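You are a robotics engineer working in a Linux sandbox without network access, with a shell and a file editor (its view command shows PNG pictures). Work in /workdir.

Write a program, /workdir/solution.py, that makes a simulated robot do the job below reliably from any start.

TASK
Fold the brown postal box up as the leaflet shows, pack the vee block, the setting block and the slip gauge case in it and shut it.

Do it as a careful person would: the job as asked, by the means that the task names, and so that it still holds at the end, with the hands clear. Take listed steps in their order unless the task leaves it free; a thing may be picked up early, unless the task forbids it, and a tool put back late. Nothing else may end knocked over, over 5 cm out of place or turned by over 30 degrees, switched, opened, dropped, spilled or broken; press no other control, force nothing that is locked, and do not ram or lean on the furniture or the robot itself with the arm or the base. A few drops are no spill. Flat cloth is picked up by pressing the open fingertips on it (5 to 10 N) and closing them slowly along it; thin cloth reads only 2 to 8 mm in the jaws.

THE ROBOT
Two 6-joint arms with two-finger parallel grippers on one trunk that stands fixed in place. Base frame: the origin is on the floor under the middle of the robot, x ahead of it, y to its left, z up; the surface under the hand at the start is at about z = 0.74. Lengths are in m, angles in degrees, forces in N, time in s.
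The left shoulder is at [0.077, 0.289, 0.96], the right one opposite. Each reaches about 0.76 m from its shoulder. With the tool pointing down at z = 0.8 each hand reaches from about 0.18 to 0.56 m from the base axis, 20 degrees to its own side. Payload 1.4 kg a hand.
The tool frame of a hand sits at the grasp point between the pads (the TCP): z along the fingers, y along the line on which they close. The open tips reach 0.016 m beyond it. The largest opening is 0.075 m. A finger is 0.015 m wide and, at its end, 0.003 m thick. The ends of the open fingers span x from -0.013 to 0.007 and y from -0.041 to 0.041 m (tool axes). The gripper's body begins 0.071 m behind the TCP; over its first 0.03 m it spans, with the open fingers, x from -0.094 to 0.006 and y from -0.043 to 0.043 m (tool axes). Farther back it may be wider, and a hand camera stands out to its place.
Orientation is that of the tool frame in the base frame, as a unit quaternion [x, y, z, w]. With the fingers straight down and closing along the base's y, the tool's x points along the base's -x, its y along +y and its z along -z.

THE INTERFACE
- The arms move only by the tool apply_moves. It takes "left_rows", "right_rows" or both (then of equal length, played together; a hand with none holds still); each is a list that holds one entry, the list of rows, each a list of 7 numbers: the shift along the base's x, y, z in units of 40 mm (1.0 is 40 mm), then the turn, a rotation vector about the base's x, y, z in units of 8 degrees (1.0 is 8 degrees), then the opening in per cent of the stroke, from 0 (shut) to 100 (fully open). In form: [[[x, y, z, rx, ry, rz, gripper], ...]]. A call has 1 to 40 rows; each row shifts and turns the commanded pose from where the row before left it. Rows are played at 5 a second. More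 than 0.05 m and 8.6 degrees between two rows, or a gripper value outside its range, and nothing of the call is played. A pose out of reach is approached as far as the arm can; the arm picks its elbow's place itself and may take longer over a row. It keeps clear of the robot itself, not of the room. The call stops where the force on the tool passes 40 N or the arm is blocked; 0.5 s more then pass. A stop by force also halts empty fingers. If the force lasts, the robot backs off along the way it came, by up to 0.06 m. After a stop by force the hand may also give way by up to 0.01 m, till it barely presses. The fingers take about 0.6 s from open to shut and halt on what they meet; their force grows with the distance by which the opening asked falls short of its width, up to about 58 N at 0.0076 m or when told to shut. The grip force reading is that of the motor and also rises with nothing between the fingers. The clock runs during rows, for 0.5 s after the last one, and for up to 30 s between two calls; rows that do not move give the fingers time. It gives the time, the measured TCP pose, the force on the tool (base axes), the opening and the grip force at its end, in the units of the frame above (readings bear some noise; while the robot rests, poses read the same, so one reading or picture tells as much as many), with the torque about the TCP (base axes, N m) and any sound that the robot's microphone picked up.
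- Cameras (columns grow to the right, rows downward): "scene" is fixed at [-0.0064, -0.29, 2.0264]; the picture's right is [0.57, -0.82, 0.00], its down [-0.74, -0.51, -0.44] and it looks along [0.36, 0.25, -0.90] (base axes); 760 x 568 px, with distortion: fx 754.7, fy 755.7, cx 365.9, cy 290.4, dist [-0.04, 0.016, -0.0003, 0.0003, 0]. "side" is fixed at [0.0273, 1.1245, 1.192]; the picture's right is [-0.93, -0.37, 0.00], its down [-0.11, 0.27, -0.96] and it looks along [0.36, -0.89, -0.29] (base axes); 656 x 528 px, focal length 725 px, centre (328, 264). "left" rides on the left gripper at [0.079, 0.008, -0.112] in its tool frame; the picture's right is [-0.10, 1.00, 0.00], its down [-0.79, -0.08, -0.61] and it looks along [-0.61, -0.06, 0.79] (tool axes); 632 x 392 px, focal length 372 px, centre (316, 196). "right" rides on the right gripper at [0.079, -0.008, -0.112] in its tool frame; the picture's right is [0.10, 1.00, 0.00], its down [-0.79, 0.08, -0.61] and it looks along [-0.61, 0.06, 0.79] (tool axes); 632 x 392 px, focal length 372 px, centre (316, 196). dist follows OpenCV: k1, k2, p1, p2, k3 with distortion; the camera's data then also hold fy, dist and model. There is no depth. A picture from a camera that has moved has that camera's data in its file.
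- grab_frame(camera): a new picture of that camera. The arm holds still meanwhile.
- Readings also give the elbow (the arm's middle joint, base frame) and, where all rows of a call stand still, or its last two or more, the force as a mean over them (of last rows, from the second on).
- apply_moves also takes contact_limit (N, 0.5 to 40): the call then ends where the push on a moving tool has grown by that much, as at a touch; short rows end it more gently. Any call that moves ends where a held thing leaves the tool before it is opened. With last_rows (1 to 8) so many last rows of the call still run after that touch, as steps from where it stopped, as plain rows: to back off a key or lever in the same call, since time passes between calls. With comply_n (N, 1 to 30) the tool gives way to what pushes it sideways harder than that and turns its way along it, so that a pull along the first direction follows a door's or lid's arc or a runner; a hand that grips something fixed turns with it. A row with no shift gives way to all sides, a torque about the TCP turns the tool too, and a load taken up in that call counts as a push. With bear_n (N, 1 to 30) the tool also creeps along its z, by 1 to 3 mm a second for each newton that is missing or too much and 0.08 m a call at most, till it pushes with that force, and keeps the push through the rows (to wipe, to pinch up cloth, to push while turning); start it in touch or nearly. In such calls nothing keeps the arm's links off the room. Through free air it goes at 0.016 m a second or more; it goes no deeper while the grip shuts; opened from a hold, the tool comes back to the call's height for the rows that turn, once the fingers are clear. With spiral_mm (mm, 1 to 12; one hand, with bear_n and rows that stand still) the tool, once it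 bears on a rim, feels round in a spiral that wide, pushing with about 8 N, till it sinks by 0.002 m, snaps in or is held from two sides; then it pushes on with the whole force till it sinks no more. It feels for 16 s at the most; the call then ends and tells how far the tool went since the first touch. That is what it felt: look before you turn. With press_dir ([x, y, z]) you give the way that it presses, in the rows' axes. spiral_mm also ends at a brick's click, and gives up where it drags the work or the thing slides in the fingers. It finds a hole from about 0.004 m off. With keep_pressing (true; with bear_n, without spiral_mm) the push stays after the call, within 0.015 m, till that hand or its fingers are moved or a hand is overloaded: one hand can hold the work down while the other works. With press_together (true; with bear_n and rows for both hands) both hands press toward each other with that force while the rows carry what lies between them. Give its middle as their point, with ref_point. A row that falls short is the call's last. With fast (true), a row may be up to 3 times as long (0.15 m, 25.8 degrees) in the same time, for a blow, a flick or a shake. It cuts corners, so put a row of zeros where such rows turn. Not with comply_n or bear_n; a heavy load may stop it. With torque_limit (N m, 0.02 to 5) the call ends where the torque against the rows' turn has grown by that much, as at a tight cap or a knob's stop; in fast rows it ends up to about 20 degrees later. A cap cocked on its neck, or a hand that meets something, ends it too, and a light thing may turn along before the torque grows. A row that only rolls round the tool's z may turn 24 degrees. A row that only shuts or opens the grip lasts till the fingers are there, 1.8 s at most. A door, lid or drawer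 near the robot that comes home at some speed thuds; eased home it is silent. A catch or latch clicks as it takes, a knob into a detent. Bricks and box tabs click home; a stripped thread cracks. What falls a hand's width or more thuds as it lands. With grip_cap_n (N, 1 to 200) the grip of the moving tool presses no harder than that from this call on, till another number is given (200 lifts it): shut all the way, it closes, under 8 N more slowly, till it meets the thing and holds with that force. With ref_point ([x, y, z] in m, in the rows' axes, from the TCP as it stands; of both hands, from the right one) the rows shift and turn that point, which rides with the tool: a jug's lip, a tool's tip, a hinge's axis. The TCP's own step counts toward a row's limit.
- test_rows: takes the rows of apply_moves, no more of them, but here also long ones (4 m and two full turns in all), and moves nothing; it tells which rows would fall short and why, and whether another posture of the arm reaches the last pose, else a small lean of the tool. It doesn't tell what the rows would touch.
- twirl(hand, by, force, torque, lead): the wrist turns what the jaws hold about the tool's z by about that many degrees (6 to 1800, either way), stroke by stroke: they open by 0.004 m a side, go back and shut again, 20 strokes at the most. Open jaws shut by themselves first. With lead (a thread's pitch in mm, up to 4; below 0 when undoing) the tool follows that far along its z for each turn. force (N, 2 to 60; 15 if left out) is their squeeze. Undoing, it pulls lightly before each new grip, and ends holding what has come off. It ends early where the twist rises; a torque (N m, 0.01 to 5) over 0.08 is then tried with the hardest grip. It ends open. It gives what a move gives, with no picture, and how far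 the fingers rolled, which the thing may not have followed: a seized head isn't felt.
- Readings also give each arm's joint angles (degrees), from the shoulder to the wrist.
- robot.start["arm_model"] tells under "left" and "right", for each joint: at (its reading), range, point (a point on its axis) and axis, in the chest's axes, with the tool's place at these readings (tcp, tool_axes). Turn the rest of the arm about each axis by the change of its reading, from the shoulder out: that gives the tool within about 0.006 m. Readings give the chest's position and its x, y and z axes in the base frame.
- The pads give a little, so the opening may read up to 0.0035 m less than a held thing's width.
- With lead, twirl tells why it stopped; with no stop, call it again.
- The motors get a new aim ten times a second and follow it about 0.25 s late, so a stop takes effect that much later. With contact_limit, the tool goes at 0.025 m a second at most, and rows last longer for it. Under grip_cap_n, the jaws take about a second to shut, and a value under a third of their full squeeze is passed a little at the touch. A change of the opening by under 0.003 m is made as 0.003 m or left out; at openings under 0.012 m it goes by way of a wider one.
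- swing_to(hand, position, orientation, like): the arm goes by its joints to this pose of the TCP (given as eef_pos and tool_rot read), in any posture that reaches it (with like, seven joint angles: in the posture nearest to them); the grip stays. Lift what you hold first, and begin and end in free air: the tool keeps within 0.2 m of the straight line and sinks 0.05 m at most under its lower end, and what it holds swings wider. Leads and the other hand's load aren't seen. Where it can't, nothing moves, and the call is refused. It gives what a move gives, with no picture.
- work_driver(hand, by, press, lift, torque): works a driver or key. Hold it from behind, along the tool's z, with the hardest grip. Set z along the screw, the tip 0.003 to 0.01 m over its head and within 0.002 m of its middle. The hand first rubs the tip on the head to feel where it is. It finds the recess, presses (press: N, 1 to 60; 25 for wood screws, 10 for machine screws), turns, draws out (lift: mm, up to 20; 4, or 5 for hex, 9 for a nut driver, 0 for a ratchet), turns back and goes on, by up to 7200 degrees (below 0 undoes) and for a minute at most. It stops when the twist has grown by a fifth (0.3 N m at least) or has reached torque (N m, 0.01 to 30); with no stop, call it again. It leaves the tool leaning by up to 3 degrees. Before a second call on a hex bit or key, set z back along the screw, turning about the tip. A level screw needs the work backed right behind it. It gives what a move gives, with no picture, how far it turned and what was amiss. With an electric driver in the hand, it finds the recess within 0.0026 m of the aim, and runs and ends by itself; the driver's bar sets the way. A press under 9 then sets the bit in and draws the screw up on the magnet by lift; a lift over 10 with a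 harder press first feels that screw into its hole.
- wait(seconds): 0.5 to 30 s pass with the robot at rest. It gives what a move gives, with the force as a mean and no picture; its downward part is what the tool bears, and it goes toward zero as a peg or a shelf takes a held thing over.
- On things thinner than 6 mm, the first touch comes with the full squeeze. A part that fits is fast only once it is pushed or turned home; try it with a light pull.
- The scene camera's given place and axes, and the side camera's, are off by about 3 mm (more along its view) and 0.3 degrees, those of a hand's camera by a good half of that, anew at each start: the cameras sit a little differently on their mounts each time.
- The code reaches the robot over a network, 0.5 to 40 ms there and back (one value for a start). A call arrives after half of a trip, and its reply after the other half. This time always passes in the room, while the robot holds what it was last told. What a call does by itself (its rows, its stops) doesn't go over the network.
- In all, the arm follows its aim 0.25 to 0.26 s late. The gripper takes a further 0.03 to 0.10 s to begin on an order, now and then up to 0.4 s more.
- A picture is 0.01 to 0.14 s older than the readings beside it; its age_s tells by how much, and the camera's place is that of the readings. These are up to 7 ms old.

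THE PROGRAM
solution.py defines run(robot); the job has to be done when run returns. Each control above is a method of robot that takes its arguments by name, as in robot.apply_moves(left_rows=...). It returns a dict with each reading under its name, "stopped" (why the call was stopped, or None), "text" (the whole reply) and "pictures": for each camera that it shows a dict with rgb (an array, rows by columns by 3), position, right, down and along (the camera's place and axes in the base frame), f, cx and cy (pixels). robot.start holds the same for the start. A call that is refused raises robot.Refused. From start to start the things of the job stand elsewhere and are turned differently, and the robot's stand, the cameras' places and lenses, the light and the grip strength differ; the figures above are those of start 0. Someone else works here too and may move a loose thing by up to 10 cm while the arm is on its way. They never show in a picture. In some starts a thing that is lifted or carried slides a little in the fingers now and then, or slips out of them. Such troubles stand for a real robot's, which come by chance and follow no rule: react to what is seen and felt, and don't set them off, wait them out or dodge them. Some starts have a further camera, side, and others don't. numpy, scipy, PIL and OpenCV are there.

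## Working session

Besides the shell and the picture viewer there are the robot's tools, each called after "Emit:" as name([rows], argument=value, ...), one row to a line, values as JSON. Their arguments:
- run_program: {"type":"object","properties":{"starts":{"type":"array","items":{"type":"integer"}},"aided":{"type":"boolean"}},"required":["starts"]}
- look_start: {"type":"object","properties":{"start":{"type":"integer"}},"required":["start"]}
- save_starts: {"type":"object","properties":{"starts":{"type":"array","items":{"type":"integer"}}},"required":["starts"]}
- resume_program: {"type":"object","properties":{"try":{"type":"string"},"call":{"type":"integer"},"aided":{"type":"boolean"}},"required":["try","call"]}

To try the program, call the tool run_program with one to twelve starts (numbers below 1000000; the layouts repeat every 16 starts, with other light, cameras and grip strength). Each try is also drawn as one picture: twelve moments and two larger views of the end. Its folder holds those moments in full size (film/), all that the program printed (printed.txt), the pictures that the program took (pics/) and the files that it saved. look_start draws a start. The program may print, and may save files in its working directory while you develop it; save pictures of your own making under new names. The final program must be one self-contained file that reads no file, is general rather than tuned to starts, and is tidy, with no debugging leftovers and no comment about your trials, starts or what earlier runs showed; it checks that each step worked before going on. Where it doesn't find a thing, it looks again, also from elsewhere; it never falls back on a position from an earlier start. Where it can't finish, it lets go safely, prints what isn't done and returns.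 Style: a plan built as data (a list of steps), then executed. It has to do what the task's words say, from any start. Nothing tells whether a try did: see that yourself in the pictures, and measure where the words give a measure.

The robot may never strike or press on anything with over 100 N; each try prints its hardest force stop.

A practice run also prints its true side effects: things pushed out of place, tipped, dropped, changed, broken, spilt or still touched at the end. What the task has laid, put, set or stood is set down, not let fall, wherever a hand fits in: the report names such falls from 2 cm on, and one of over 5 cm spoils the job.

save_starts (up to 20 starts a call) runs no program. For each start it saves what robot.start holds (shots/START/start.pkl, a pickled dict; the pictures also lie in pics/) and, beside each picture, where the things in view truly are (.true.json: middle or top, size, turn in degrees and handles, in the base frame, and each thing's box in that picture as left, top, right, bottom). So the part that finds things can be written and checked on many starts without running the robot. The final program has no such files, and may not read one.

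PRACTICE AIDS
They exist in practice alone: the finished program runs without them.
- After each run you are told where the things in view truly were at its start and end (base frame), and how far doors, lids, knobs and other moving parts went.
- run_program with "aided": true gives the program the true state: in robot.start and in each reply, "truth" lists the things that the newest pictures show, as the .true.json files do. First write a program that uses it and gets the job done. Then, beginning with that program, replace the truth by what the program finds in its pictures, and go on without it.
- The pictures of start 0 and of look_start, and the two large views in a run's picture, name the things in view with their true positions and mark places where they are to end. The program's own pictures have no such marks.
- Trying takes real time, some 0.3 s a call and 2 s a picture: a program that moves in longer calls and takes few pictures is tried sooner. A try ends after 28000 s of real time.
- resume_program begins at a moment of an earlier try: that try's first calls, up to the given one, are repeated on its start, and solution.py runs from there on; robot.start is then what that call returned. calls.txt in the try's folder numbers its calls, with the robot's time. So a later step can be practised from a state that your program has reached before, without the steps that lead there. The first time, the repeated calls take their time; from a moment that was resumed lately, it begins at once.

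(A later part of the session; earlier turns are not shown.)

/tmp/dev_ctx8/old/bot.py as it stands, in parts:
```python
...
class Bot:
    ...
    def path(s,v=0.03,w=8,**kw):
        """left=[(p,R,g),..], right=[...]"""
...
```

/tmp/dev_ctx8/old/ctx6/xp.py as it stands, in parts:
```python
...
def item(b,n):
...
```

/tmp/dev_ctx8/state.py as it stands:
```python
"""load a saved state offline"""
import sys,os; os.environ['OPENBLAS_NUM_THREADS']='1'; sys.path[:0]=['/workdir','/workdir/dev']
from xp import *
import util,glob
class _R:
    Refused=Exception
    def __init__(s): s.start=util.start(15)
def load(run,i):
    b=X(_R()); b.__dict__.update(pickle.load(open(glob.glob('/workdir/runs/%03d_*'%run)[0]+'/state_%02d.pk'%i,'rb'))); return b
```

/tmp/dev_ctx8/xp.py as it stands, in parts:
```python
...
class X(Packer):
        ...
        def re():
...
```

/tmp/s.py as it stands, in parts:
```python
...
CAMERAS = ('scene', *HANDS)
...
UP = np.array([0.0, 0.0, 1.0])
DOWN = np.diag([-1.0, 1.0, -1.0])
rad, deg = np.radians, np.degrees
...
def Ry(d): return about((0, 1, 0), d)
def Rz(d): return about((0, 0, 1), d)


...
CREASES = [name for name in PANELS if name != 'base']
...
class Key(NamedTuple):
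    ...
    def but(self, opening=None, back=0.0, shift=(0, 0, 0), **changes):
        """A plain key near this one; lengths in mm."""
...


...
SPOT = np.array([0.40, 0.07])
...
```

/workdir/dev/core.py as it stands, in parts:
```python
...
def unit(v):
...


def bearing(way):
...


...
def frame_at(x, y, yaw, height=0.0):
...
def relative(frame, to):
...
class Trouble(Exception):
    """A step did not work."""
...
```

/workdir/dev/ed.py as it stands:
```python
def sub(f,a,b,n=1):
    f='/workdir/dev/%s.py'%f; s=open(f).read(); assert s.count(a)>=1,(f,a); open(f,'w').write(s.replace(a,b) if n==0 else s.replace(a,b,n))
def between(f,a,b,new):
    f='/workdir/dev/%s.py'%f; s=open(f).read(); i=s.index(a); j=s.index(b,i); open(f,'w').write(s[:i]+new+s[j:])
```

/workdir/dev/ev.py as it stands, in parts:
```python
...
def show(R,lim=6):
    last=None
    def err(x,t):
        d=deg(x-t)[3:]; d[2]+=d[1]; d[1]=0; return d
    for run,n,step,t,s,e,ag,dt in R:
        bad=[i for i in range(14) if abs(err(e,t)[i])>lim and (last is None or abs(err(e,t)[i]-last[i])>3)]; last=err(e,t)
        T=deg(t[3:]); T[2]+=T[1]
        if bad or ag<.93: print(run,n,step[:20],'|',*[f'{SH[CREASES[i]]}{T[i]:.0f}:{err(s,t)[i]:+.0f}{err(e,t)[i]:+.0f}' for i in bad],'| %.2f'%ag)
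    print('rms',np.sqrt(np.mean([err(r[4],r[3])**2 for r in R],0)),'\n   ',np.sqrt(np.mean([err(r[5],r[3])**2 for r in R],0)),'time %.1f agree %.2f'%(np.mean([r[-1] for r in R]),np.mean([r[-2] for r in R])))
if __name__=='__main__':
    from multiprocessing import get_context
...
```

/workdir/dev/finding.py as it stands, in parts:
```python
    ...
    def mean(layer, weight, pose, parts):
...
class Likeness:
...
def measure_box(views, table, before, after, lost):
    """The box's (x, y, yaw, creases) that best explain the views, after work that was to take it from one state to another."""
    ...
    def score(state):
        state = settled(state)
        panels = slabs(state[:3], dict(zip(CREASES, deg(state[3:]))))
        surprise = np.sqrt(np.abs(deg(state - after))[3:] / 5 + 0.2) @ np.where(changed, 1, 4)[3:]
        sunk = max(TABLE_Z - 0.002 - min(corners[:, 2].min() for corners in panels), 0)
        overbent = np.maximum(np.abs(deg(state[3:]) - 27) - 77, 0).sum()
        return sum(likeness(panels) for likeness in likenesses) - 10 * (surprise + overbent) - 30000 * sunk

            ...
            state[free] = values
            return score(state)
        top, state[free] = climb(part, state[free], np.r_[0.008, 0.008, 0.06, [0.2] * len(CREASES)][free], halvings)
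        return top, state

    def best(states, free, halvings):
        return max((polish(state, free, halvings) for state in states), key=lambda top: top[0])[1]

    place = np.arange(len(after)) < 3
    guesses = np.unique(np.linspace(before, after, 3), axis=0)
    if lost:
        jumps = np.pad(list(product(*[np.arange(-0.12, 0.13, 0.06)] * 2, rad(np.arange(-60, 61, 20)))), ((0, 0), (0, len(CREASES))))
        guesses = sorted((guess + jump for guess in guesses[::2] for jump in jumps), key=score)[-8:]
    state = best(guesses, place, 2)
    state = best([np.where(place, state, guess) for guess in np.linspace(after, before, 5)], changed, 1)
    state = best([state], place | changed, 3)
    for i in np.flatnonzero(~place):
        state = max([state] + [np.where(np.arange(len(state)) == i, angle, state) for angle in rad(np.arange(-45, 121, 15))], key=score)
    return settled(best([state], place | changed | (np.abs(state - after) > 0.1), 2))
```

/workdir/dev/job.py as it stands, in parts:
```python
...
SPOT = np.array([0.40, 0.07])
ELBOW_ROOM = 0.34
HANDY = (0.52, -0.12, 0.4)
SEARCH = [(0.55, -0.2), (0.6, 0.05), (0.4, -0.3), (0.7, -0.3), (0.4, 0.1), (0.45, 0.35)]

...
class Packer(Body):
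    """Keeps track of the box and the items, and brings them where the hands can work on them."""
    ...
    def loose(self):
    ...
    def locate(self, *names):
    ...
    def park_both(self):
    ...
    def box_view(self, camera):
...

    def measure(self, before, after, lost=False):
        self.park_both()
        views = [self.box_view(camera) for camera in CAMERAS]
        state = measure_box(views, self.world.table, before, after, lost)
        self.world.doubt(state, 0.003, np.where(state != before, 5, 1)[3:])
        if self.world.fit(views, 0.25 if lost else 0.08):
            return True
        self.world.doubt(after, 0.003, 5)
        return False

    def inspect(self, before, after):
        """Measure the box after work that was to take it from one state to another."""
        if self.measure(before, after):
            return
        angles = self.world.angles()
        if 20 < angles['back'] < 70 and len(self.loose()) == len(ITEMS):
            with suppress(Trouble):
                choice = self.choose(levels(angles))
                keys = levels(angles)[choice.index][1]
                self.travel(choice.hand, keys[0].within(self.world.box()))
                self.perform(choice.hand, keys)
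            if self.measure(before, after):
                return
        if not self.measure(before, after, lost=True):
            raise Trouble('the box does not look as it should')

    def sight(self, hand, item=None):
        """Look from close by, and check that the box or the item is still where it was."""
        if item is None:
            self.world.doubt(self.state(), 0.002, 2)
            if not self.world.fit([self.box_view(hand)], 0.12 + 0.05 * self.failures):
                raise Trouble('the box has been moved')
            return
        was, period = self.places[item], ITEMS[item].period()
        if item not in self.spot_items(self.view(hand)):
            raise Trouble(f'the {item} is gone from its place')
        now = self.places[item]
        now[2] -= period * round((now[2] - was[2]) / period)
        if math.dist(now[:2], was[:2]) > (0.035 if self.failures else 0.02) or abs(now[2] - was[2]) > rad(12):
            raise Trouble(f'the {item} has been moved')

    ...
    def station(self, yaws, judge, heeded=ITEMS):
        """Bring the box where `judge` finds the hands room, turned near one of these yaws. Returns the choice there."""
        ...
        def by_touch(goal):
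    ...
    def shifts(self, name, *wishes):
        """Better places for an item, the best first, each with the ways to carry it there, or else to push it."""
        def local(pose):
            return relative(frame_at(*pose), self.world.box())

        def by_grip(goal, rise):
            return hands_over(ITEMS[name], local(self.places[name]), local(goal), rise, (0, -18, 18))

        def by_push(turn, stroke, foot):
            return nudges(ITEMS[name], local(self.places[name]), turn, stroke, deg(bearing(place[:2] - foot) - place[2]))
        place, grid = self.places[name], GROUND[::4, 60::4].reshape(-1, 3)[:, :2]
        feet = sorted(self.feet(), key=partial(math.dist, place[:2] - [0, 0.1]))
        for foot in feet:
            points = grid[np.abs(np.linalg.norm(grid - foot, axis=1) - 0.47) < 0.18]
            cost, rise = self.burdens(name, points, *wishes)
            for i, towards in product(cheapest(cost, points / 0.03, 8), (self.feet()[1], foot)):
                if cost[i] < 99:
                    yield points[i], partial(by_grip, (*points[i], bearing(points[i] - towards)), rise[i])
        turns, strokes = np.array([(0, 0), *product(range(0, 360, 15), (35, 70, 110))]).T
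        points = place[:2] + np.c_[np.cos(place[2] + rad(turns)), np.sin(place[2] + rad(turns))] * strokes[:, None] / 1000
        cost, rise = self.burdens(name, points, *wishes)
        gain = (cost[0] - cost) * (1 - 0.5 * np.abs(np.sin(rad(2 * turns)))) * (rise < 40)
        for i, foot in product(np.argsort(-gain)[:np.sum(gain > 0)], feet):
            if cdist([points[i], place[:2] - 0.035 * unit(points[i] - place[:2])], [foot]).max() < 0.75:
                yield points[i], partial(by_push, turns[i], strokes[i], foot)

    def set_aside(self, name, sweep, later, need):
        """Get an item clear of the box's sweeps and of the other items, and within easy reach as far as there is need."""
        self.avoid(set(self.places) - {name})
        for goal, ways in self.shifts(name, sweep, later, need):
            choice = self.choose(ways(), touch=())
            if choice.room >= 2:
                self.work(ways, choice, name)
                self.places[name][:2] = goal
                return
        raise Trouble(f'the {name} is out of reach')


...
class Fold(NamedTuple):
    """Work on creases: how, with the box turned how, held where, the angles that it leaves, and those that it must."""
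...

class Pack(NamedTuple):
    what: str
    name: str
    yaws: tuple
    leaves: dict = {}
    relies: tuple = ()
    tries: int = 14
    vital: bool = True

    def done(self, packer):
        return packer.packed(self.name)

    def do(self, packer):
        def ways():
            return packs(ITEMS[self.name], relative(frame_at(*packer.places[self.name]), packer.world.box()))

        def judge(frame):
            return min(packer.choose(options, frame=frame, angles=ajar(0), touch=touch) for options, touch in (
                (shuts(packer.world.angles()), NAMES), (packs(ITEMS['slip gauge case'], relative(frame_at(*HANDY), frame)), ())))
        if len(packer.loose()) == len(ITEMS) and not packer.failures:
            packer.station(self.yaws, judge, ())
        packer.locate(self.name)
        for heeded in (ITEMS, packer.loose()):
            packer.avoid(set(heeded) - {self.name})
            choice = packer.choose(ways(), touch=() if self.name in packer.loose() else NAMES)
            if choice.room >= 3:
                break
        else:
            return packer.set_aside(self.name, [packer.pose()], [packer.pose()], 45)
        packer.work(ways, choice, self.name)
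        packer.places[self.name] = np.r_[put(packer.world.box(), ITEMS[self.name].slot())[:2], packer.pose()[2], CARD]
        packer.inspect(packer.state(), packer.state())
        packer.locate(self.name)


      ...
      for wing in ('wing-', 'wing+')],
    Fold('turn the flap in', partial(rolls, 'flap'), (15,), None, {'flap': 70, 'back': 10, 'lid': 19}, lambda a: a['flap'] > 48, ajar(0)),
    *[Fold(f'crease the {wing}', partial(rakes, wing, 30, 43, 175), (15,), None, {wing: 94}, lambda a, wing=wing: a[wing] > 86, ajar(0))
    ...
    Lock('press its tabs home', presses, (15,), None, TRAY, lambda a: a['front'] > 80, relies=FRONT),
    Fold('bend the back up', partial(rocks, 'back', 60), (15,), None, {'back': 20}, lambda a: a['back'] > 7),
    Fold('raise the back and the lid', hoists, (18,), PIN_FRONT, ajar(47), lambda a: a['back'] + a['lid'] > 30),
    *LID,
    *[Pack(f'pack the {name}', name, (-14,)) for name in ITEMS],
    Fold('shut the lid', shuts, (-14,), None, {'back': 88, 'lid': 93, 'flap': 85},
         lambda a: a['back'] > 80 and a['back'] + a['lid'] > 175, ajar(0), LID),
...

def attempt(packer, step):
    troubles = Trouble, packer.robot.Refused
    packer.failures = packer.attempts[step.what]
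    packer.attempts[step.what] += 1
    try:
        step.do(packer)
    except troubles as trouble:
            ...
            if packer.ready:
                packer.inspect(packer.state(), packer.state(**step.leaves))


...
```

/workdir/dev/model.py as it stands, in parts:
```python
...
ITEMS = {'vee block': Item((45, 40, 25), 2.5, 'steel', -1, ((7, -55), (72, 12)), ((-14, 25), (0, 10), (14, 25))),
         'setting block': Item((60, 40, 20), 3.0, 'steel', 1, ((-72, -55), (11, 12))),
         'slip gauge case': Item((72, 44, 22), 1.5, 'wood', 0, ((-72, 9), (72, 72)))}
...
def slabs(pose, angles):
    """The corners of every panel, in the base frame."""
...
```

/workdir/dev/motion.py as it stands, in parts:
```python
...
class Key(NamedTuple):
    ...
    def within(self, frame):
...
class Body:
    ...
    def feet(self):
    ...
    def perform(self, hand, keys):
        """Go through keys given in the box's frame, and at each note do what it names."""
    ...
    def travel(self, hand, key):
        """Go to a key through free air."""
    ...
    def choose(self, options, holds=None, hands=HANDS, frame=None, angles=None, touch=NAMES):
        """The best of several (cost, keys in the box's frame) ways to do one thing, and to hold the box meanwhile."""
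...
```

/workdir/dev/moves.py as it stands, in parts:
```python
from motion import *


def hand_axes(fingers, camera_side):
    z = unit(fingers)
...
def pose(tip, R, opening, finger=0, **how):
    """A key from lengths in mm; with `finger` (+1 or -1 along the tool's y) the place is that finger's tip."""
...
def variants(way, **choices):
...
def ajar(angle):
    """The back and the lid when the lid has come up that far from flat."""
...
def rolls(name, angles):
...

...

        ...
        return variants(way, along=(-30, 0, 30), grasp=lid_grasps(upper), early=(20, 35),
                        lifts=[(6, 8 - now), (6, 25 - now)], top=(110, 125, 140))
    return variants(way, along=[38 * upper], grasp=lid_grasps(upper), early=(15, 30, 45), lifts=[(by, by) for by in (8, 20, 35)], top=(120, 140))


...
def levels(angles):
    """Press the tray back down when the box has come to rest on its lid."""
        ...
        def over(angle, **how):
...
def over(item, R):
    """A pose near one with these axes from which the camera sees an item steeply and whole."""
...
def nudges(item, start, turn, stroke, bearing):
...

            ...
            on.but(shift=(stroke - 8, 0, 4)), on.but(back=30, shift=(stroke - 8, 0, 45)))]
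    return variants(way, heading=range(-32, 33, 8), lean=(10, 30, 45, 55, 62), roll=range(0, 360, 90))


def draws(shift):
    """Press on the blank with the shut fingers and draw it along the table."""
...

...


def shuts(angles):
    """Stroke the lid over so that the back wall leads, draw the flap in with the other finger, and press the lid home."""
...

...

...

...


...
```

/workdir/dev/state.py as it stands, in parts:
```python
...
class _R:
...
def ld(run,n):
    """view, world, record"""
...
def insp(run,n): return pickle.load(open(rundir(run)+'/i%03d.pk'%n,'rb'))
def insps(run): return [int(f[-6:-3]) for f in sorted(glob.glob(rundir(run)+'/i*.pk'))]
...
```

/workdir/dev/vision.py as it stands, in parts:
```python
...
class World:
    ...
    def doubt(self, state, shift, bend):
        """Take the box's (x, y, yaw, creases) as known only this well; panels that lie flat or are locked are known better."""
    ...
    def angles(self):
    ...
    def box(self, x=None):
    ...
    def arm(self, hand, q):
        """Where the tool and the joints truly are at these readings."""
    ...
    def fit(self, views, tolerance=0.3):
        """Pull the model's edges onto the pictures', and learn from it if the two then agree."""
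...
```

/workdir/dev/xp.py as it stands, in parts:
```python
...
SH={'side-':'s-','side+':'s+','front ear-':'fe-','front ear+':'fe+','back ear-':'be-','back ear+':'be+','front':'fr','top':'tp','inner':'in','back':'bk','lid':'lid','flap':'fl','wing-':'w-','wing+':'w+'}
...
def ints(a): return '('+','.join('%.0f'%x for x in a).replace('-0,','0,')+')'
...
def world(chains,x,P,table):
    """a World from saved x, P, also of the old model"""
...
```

```bash
cd /workdir && python3 - <<'E'
import sys; sys.path[:0]=['dev']
from ed import *
between('moves',"def draws(shift):","def shuts(",'''def draws(shift, spot=(0, 30, 3), force=6, weight=1.5, headings=range(0, 360, 20), leans=(0, 20, 40)):
    """Press on a thing, by default the blank, with the shut fingers and draw it along the table."""
    pull = 0.44 * (force + weight) * unit(shift) - force * UP

    def way(heading, lean, roll):
        on = pose(spot, Rz(heading) @ Ry(-lean) @ Rz(roll) @ DOWN, 0)
        return 0.1 * lean, [
            on.but(shift=60 * UP), on.but(shift=8 * UP, note='settle'), on.but(shift=-2 * UP, pace=0.3), on.but(push=-force * UP),
            on.but(push=pull), on.but(shift=shift, push=pull, pace=0.6, pause=3), on.but(shift=shift, push=-force * UP),
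            on.but(shift=shift), on.but(shift=shift + 60 * UP)]
    return variants(way, heading=headings, lean=leans, roll=range(0, 360, 90))


def drags(item, start, shift):
    """Draw an item by its top; the frame at the start has its x along the arm."""
    return [(cost, [key.within(start) for key in (over(item, keys[0].R), *keys)])
            for cost, keys in draws(shift, (-7, 0, item.size[2] + 3), 8, item.weight, range(-16, 17, 8), FAR_LEANS)]


''')
sub('moves',"lean=(10, 30, 45, 55, 62)","lean=FAR_LEANS")
sub('moves',"from motion import *\n","from motion import *\n\nFAR_LEANS = (10, 30, 45, 55, 62)\n")
sub('moves',"lifts=[(6, 8 - now), (6, 25 - now)], top=(110, 125, 140))","lifts=[(6, -34), (6, -17)], top=np.r_[131, 139] - 0.15 * now)")
between('job',"        gain = (cost[0] - cost)","        for i, foot in product(np.argsort(-gain)","""        gain = (cost[0] - cost) * (rise < 40)
        for i, foot in product(np.argsort(-gain)[:min(np.sum(gain > 0), 12 * (self.failures % 5 < 3))], feet):
            yield points[i], partial(by_touch, points[i], foot)
        gain *= 1 - 0.5 * np.abs(np.sin(rad(2 * turns)))
""")
sub('job',"""        def by_push(turn, stroke, foot):""","""        def by_touch(goal, foot):
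            start = (*self.places[name][:2], bearing(place[:2] - foot))
            return drags(ITEMS[name], local(start), 1000 * relative(frame_at(*goal, 0), frame_at(*start))[1])

        def by_push(turn, stroke, foot):""")
sub('job',"each with the ways to carry it there, or else to push it.","each with the ways to carry it there, or else to draw or push it.")
sub('job',"""                self.places[name][:2] = goal
                return
""","""                self.places[name][:2] = goal
                return self.inspect(self.state(), self.state())
""")
sub('job',"class Pack(NamedTuple):",'''class Fetch(NamedTuple):
    what: str
    name: str
    leaves: dict = {}
    relies: tuple = ()
    tries: int = 10
    vital: bool = False

    def done(self, packer):
        return math.dist(packer.places[self.name][:2], packer.feet()[1]) < 0.655

    def do(self, packer):
        packer.locate(self.name)
        packer.set_aside(self.name, [packer.pose()], [(*SPOT, rad(PACKING_YAW))], 45)
        packer.locate(self.name)


class Pack(NamedTuple):''')
sub('job',"""    name: str
    yaws: tuple
""","""    name: str
""")
sub('job',"packer.station(self.yaws, judge, ())","packer.station([PACKING_YAW], judge, ())")
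sub('job',"Pack(f'pack the {name}', name, (-14,))","Pack(f'pack the {name}', name)")
sub('job',"ELBOW_ROOM = 0.34\n","ELBOW_ROOM = 0.34\nPACKING_YAW = -14\n")
sub('job',"    Fold('bend the back up'","    *[Fetch(f'bring the {name} within reach', name) for name in ITEMS],\n    Fold('bend the back up'")
between('job',"    Fold('shut the lid'","]\n\n\ndef attempt","""    Fold('shut the lid', shuts, (PACKING_YAW,), None, {'back': 87, 'lid': 96, 'flap': 84},
         lambda a: a['back'] > 78 and a['back'] + a['lid'] > 171, ajar(0), LID),
""")
sub('job',"{'flap': 70, 'back': 10, 'lid': 19}, lambda a: a['flap'] > 48","{'flap': 63, 'back': 33, 'lid': 1}, lambda a: a['flap'] > 52")
sub('job',"PIN_FRONT, ajar(47), lambda","PIN_FRONT, {'back': 42, 'lid': 4}, lambda")
between('job',"        angles = self.world.angles()\n        if 20 < angles['back']","    def sight(",'''XX''')
between('job',"    def measure(self, before","XX",'''    def measure(self, before, after, lost):
        self.park_both()
        views = [self.box_view(camera) for camera in CAMERAS]
        state = measure_box(views, self.world.table, before, after, lost)
        self.world.doubt(state, 0.003, np.where(state != before, 5, 1)[3:])
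        if self.world.fit(views, 0.08 + lost * min(0.04 * (self.failures + 1), 0.16)):
            return True
        self.world.doubt(np.r_[(state if lost else after)[:3], before[3:]], 0.003, 5)
        return False

    def level(self):
        """Press the empty tray down, in case it has come to rest on its lid. Tells whether that was done."""
        ways = levels(self.world.angles())
        if 20 < self.world.angles()['back'] < 70 and len(self.loose()) == len(ITEMS):
            choice = self.choose(ways)
            if choice.room > 0:
                self.travel(choice.hand, ways[choice.index][1][0].within(self.world.box()))
                self.perform(choice.hand, ways[choice.index][1])
                return True
        return False

    def inspect(self, before, after):
        """Measure the box after work that was to take it from one state to another."""
        for lost in (False, True):
            if self.measure(before, after, lost) or (self.level() and self.measure(before, after, lost)):
                return
        raise Trouble('the box does not look as it should')

''')
sub('job',"XX","")
sub('job',"""    packer.attempts[step.what] += 1
    try:""","""    packer.attempts[step.what] += 1
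    before = packer.world.angles()
    try:""")
sub('job',"packer.inspect(packer.state(), packer.state(**step.leaves))","packer.inspect(packer.state(**before), packer.state(**step.leaves))")
E
grep -n "def fit\b" -A42 dev/vision.py | head -80; grep -n "def doubt" -A6 dev/vision.py; grep -n "def climb" -A16 dev/*.py | head -24; grep -n "def find_blank" -A26 dev/finding.py
```

```text
252:    def fit(self, views, tolerance=0.3):
253-        """Pull the model's edges onto the pictures', and learn from it if the two then agree."""
254-        for view in views:
255-            self.reset(self.at[view.name + ' play'], 0, PLAY)
256-        x0, prior = self.x.copy(), np.linalg.inv(self.P)
257-        for width in (2.5, 2.5, 2, 1.5, 1.1, 0.75, 0.5, 0.3, 0.15, 0, 0):
258-            H, offset, reach, found = map(np.concatenate, zip(*[self.compare(view, width) for view in views]))
259-            step, information = robust_step(H[found], offset[found], 0.38 * reach[found], prior, x0 - self.x)
260-            self.x += step
261-        agreed = self.misfit(views) < tolerance
262-        self.x, P = (self.x, np.linalg.inv(information)) if agreed else (x0, self.P)
263-        self.P = (P + P.T) / 2
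264-        for view in views:
265-            self.aim(view)
266-        return agreed
267-
268-    def misfit(self, views):
269-        """The share of the box in the pictures that is not where the model has it."""
270-        panels, explained, card = slabs(self.x[self.at['box']], self.angles()), 500, 500
271-        for view in views:
272-            self.aim(view)
273-            pixels = np.stack(np.meshgrid(*[np.arange(2, end, 4) for end in view.size]), -1)
274-            top = np.uint8(inside(self.table, view.on_table(pixels)) > 0.015).reshape(pixels.shape[:2])
275-            evidence = (view.card - view.table) * view.clear * cv2.resize(top, view.card.shape[::-1])
276-            explained, card = explained + view.total(evidence, panels), card + evidence[evidence > 0].sum()
277-        return 1 - explained / card
278-
279-
280-def edge_offsets(view, pixels, normal, reach, free):
281-    """Along each normal, where card gives way to the table (at free edges) or to card of another shade."""
282-    far = int(np.ceil(reach.max(initial=3))) + 4
283-    s = np.arange(-far, far + 0.1, 0.5)
284-    line = pixels[:, None] + s[:, None] * normal[:, None]
285-    card, table, red = (view.sample(image, line) for image in (view.card, view.table, view.red))
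286-
287-    def at(values, shift):
288-        return values[:, 8 + shift:len(s) - 8 + shift]
289-    drop = (at(red, -2) - at(red, 2)) / np.maximum(at(red, -4), at(red, 4))
290-    score = np.maximum(at(card, -5), at(card, -8)) * np.where(
291-        free[:, None], np.maximum(at(table, 4), at(table, 8)) * np.maximum(drop, -0.7 * drop), np.abs(drop))
292-    far_out = s[8:-8] / reach[:, None]
293-    offset, strength = peaks(score * (np.abs(far_out) <= 1) * view.holds(at(line, 0)) * (1 - 0.4 * far_out ** 2), s[8:-8])
294-    return offset, strength > 0.08
121:    def doubt(self, state, shift, bend):
122-        """Take the box's (x, y, yaw, creases) as known only this well; panels that lie flat or are locked are known better."""
123-        state = settled(state)
124-        bend = np.where((np.abs(state[3:]) < rad(4)) | (state[3:] == rad(90)), 0.3, bend)
125-        self.reset(slice(0, len(state)), state, np.r_[shift, shift, 7 * shift, rad(bend)])
126-
127-    def slacken(self, hand, waiting):
dev/core.py:88:def climb(score, x, steps, halvings=3):
dev/core.py-89-    """Climb to a top of the score, one coordinate at a time, in ever shorter steps."""
dev/core.py-90-    x, best = np.array(x, float), score(x)
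dev/core.py-91-    for scale in 0.5 ** np.arange(halvings + 1):
dev/core.py-92-        for _ in range(8):
dev/core.py-93-            before = best
dev/core.py-94-            for step in np.vstack([np.diag(steps), -np.diag(steps)]) * scale:
dev/core.py-95-                while (value := score(x + step)) > best:
dev/core.py-96-                    x, best = x + step, value
dev/core.py-97-            if best == before:
dev/core.py-98-                break
dev/core.py-99-    return best, x
dev/core.py-100-
dev/core.py-101-
dev/core.py-102-class Trouble(Exception):
dev/core.py-103-    """A step did not work."""
dev/core.py-104-
43:def find_blank(views, table):
44-    depth = np.max([inside(hull, PATCH) for hull in HULLS], axis=0)
45-    pattern = np.select([depth > 0.02, depth > -0.001, depth > -0.02], [0.5, 1, -1])
46-    ground = from_above(views, lambda view: view.card - view.table) * (inside(table, GROUND[..., :2]) > 0)
47-    fit, *pose = matches(ground, pattern)[0]
48-    return pose if fit > 0.4 else None
49-
50-
51-def leaflet_block(x, y, yaw):
52-    return Rz(deg(yaw)) @ Rx(LEAFLET_LEAN), np.array([x, y, TABLE_Z]), LEAFLET
53-
54-
55-def find_leaflet(views, table):
56-    """The leaflet is told by its lower edge: white behind it, the table before and beside it."""
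57-    def paper(view):
58-        lighter = view.light - np.average(view.light, weights=view.table + 1e-9)
59-        return ramp(lighter, -0.3, 0.4) * ramp(view.warm, 0.09, 0.13) * ramp(view.warm, 0.3, 0.25) - view.table
60-
61-    along, behind = np.abs(PATCH[..., 0]) - LEAFLET[1, 0], PATCH[..., 1]
62-    pattern = np.select([np.abs(behind) > 0.022, (along < 0) & (behind > 0), along < 0.03], [0, 1, -1])
63-    likely = matches(from_above(views, paper) * (inside(table, GROUND[..., :2]) > 0), pattern)[:30]
64-    layers = [paper(view) * view.clear for view in views]
65-
66-    def cover(pose):
67-        return sum(view.total(layer, [block_corners(*leaflet_block(*pose))]) for view, layer in zip(views, layers))
68-    return leaflet_block(*max(likely, key=lambda row: row[0] * cover(row[1:]))[1:]) if likely[0, 0] > 0.3 else None
69-
```

```bash
cd /workdir && python3 - <<'E'
import sys; sys.path[:0]=['dev']
from ed import *
between('finding',"    place = np.arange(len(after)) < 3","    state = best([state], place | changed, 3)","""    def jumped(state, x, y, turn):
        middle = np.vstack(slabs((0, 0, state[2]), dict(zip(CREASES, deg(state[3:]))))).mean(0)
        return np.r_[state[:2] + (middle - Rz(turn) @ middle)[:2] + [x, y], state[2] + rad(turn), state[3:]]

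    place = np.arange(len(after)) < 3
    guesses = np.unique(np.linspace(before, after, 3), axis=0)
    if lost:
        jumps = product(guesses, *[np.linspace(-0.12, 0.12, 5)] * 2, range(-180, 180, 30))
        guesses = sorted((jumped(*jump) for jump in jumps), key=score)[-12:]
    state = best(guesses, place, 2)
    mixes = [np.r_[state[:3], mix] for mix in product(*map(np.unique, np.linspace(after, before, 5).T[3:]))]
    state = best(sorted(mixes, key=score)[-4:], changed, 1)
""")
sub('finding',"""        return sum(likeness(panels) for likeness in likenesses) - 10 * (surprise + overbent) - 30000 * sunk""",
"""        turned = deg(abs(state[2] - after[2])) / 20
        return sum(likeness(panels) for likeness in likenesses) - 10 * (surprise + overbent + turned) - 30000 * sunk""")
E
cat dev/reinspect.py
```

```text
import sys; sys.path.insert(0,'/workdir/dev')
from state import *
def again(run,n,show=True):
    I=insp(run,n); b=Packer(_R()); b.world=W=world(I['chains'],I['x'],I['P'],I['table']); b.leaflet,b.places=I['leaflet'],I['places']
    V={v.name:v for v in (ld(run,k)[0] for k in I['views'][:3])}
    for v in V.values(): W.aim(v)
    b.view=lambda c:V[c]; b.park_both=lambda:0
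    fit=W.fit
    def logged(views,tol):
        s=W.x[:17].copy(); m=W.misfit; r=[]; W.misfit=lambda v:(r.append([m(v)]+[m([k]) for k in v]) or r[0][0]); ok=fit(views,tol); W.misfit=m
        if show: print('region',ints((s-I['true'])[:2]*1000),ints(deg(s-I['true'])[2:]),'misfit',*['%.3f'%x for x in r[0]],'\n  final',ints(deg(W.x[:17]-I['true'])[2:]))
        return ok
    W.fit=logged
    with suppress(Trouble): b.inspect(I['before'],I['after'])
    return I,W,V
from state import _R
if __name__=='__main__':
    ims=[]
    for run,n in eval(sys.argv[1]):
        I,W,V=again(run,n)
        for v in V.values(): im=overlay(W,v); im[v.clear<.5]//=2; ims.append(crop(v,W,I['true'],im=im))
        if len(sys.argv)>2:
            for v in V.values(): ims.append(crop(v,W,I['true'],im=np.uint8(255*np.dstack([v.table,v.card,1-v.clear]))))
    mont(ims,3)
```

```bash
cd /workdir && cat > dev/ev2.py <<'E'
"""ev2.py RUNS STEPREGEX CREASES : re-inspect offline with the present leaves; print errors"""
import sys; sys.path.insert(0,'/workdir/dev')
from state import *
from state import _R
cv2.setNumThreads(1)
def one(a):
    run,n=a; I=insp(run,n); b=Packer(_R()); b.world=W=world(I['chains'],I['x'],I['P'],I['table']); b.leaflet,b.places=I['leaflet'],I['places']
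    V={v.name:v for v in (ld(run,k)[0] for k in I['views'][-3:])}
    for v in V.values(): W.aim(v)
    b.view=lambda c:V[c]; b.park_both=lambda:0; b.level=lambda:False; r=[]; m=W.misfit; W.misfit=lambda v:(r.append(m(v)) or r[-1])
    after=I['after'].copy(); step=[s for s in PLAN if s.what==I['step']][0]
    if (after[3:]!=I['before'][3:]).any():
        for k,x in step.leaves.items(): after[3+CREASES.index(k)]=rad(x)
    t0=time.time(); ok=False
    with suppress(Trouble): b.inspect(I['before'],after); ok=True
    return run,n,I['step'],I['true'],I['est'],W.x[:17].copy(),ok,r,time.time()-t0
if __name__=='__main__':
    from multiprocessing import get_context
    jobs=[]
    for d in sorted(glob.glob('/workdir/runs/*_start*')):
        run=int(d.split('/')[-1][:3]),int(d.split('start')[-1])
        if run[0] in eval(sys.argv[1]) or run in eval(sys.argv[1]):
            for n in insps(run):
                I=insp(run,n)
                if re.search(sys.argv[2],I['step']) and ((I['after'][3:]!=I['before'][3:]).any() or len(sys.argv)>4): jobs.append((run,n))
    with get_context('fork').Pool(2) as p: R=p.map(one,jobs,1)
    def val(x,k): return sum(deg(x[3+list(map(SH.get,CREASES)).index(j)]) for j in k.split('&'))
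    K=sys.argv[3].split(','); last=None
    for run,n,step,t,o,e,ok,r,dt in R:
        print('\n%d_%d'%run if run!=last else ' |',n,*['%s%.0f:%+.0f>%+.0f'%(k[:2],val(t,k),val(o,k)-val(t,k),val(e,k)-val(t,k)) for k in K],*(['LOST' if ok else 'FAIL','%.2f'%r[-1],ints([*(e-t)[:2]*1000,deg(e-t)[2]]),'%.0fs'%dt] if len(r)>1 else []),end=''); last=run
    print('\ntime %.1f'%np.mean([r[-1] for r in R]))
E
python3 dev/ev2.py "(110,129,134,143,148,156,157,158)" 'shut' 'bk&lid,fl'
```

```text
110_11 168 bk182:-7>-7 fl84:+0>+3
110_15 168 bk183:-6>-6 fl85:-1>-1
110_8 191 bk183:-7>-7 fl83:-26>+1
110_9 180 bk181:-1>-1 fl85:-0>-1
129_0 163 bk183:-7>-7 fl84:+1>+1
129_13 189 bk182:-6>-6 fl84:+1>-0
129_14 174 bk182:-6>-6 fl84:+1>-21
129_3 171 bk183:-7>-7 fl84:+1>+0
129_7 167 bk182:-6>-6 fl84:+1>-1
134_18 204 bk183:-6>-6 fl83:+2>-8
134_20 201 bk180:-2>-2 fl86:-4>-4
134_21 181 bk183:-7>-7 fl83:+2>+1
134_28 170 bk182:-5>-5 fl84:+1>-0
143_17 185 bk183:-7>-7 fl83:+0>-0
143_19 177 bk183:-6>-6 fl84:-4>-23
143_23 171 bk183:-7>-7 fl83:+1>+1
143_24 186 bk34:+1>+1 fl58:-3>-3 | 190 bk182:-7>-7 fl84:+0>+1
148_22 159 bk34:-0>-0 fl58:-1>-1 | 163 bk183:-6>-6 fl84:+0>-1
148_25 168 bk183:-7>-0 fl83:+1>-26
148_26 243 bk60:+9>-50 fl59:+22>+40 FAIL 0.21 (-26,-73,178) 13s | 296 bk3:+168>+65 fl59:+29>+28 FAIL 0.26 (20,-7,88) 15s | 313 bk3:+178>+167 fl58:+27>+30 FAIL 0.24 (49,-33,90) 16s
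148_27 171 bk81:-0>+1 fl44:+0>-16 | 179 bk70:+5>-1 fl73:-56>+1 | 197 bk76:+7>+21 fl73:-73>-17 | 218 bk85:-1>-4 fl74:-0>+11 | 222 bk174:-0>-0 fl89:-6>-7 | 226 bk104:+0>+0 fl73:-9>-9 | 230 bk174:-0>-0 fl89:-6>-20 | 234 bk105:-0>-0 fl73:-7>-7
148_30 162 bk183:-7>-7 fl83:+1>-24
148_31 164 bk183:-0>-0 fl84:-1>-0
148_32 172 bk183:-7>-7 fl84:+3>+2
156_27 171 bk80:+0>+1 fl43:-1>-5
157_27 171 bk83:-1>-47 fl-5:+10>+54 FAIL 0.25 (22,72,1) 12s
158_27 171 bk80:+1>-44 fl24:-4>+25 FAIL 0.28 (25,81,1) 12s
time 3.3
```

```bash
cd /workdir && python3 - <<'E'
import sys; sys.path[:0]=['dev']
from ed import *
between('finding',"    place = np.arange(len(after)) < 3","    state = best([state], place | changed, 3)","""    def mixes(pose):
        creases = product(*map(np.unique, np.linspace(after, before, 5).T[3:]))
        return sorted((np.r_[pose, mix] for mix in creases), key=score)[-2:]

    place = np.arange(len(after)) < 3
    guesses = np.unique([*np.linspace(before, after, 3), *mixes(after[:3])], axis=0)
    if lost:
        jumps = product(guesses, *[np.linspace(-0.12, 0.12, 5)] * 2, range(-180, 180, 30))
        guesses = sorted((jumped(*jump) for jump in jumps), key=score)[-12:]
    state = best([best([guess], place, 1) for guess in guesses], place | changed, 1)
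    state = best([state, *mixes(state[:3]), np.where(place, state, after)], changed, 1)
""")
E
python3 dev/ev2.py "(143,148,156,157,158)" 'shut' 'bk&lid,fl'; python3 dev/ev2.py "((148,26),)" 'pack' 'bk&lid,fr' all
```

```text
143_17 185 bk183:-7>-7 fl83:+0>-0
143_19 177 bk183:-6>-6 fl84:-4>-23
143_23 171 bk183:-7>-7 fl83:+1>-15
143_24 186 bk34:+1>+1 fl58:-3>-3 | 190 bk182:-7>-7 fl84:+0>+1
148_22 159 bk34:-0>-0 fl58:-1>-1 | 163 bk183:-6>-6 fl84:+0>-13
148_25 168 bk183:-7>-0 fl83:+1>-26
148_26 243 bk60:+9>-50 fl59:+22>+40 FAIL 0.17 (-40,-106,178) 21s | 296 bk3:+168>+65 fl59:+29>+28 FAIL 0.25 (20,-3,90) 19s | 313 bk3:+178>+167 fl58:+27>+30 FAIL 0.23 (49,-33,89) 23s
148_27 171 bk81:-0>+1 fl44:+0>-16 | 179 bk70:+5>-1 fl73:-56>+2 | 197 bk76:+7>-0 fl73:-73>+3 | 218 bk85:-1>-1 fl74:-0>+2 | 222 bk174:-0>-0 fl89:-6>-7 | 226 bk104:+0>-2 fl73:-9>+3 | 230 bk174:-0>-0 fl89:-6>-20 | 234 bk105:-0>-0 fl73:-7>-7
148_30 162 bk183:-7>-7 fl83:+1>+4
148_31 164 bk183:-0>-0 fl84:-1>-0
148_32 172 bk183:-7>-7 fl84:+3>+2
156_27 171 bk80:+0>+1 fl43:-1>-4
157_27 171 bk83:-1>-13 fl-5:+10>+67
158_27 171 bk80:+1>+2 fl24:-4>-10
time 4.9

148_26 145 bk34:-0>-0 fr89:+1>+1 | 159 bk34:-0>-0 fr89:+1>+1 | 182 bk31:-7>-9 fr89:-36>+1 LOST 0.10 (149,91,180) 10s | 191 bk3:+18>+19 fr89:-36>-36 LOST 0.10 (-89,-139,176) 10s | 200 bk6:+16>-6 fr89:-37>-36 | 209 bk6:+16>+16 fr89:-37>-37 LOST 0.10 (-89,-139,178) 8s | 218 bk6:+16>+16 fr89:-38>-38 LOST 0.11 (-88,-139,178) 8s | 227 bk6:+16>+11 fr89:-38>-37 LOST 0.11 (-86,-141,179) 7s
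time 6.0
```

```bash
cd /workdir && python3 - <<'E'
import sys; sys.path[:0]=['dev']
from ed import *
sub('finding',"range(-180, 180, 30))","range(-75, 76, 25))")
E
python3 dev/reinspect.py "[((148,26),182),((157,27),171)]" | cut -c1-170
```

```text
region (27,8) (-1,-29,12,2,0,0,-1,1,0,0,0,20,4,1,-145) misfit 0.232 0.087 0.312 0.574 
  final (-1,-29,12,2,0,0,-1,1,0,0,0,20,4,1,-145)
region (151,85) (180,1,-1,2,0,-10,17,1,0,0,0,3,4,-22,3) misfit 0.094 0.065 0.093 0.193 
  final (179,1,-1,2,-2,-6,6,1,0,0,0,3,4,-18,3)
region (5,4) (1,1,0,1,24,-36,77,0,0,0,0,0,-3,4,18) misfit 0.037 0.020 0.072 0.011 
  final (0,1,0,1,23,-36,68,0,0,0,0,0,-2,4,20)
```

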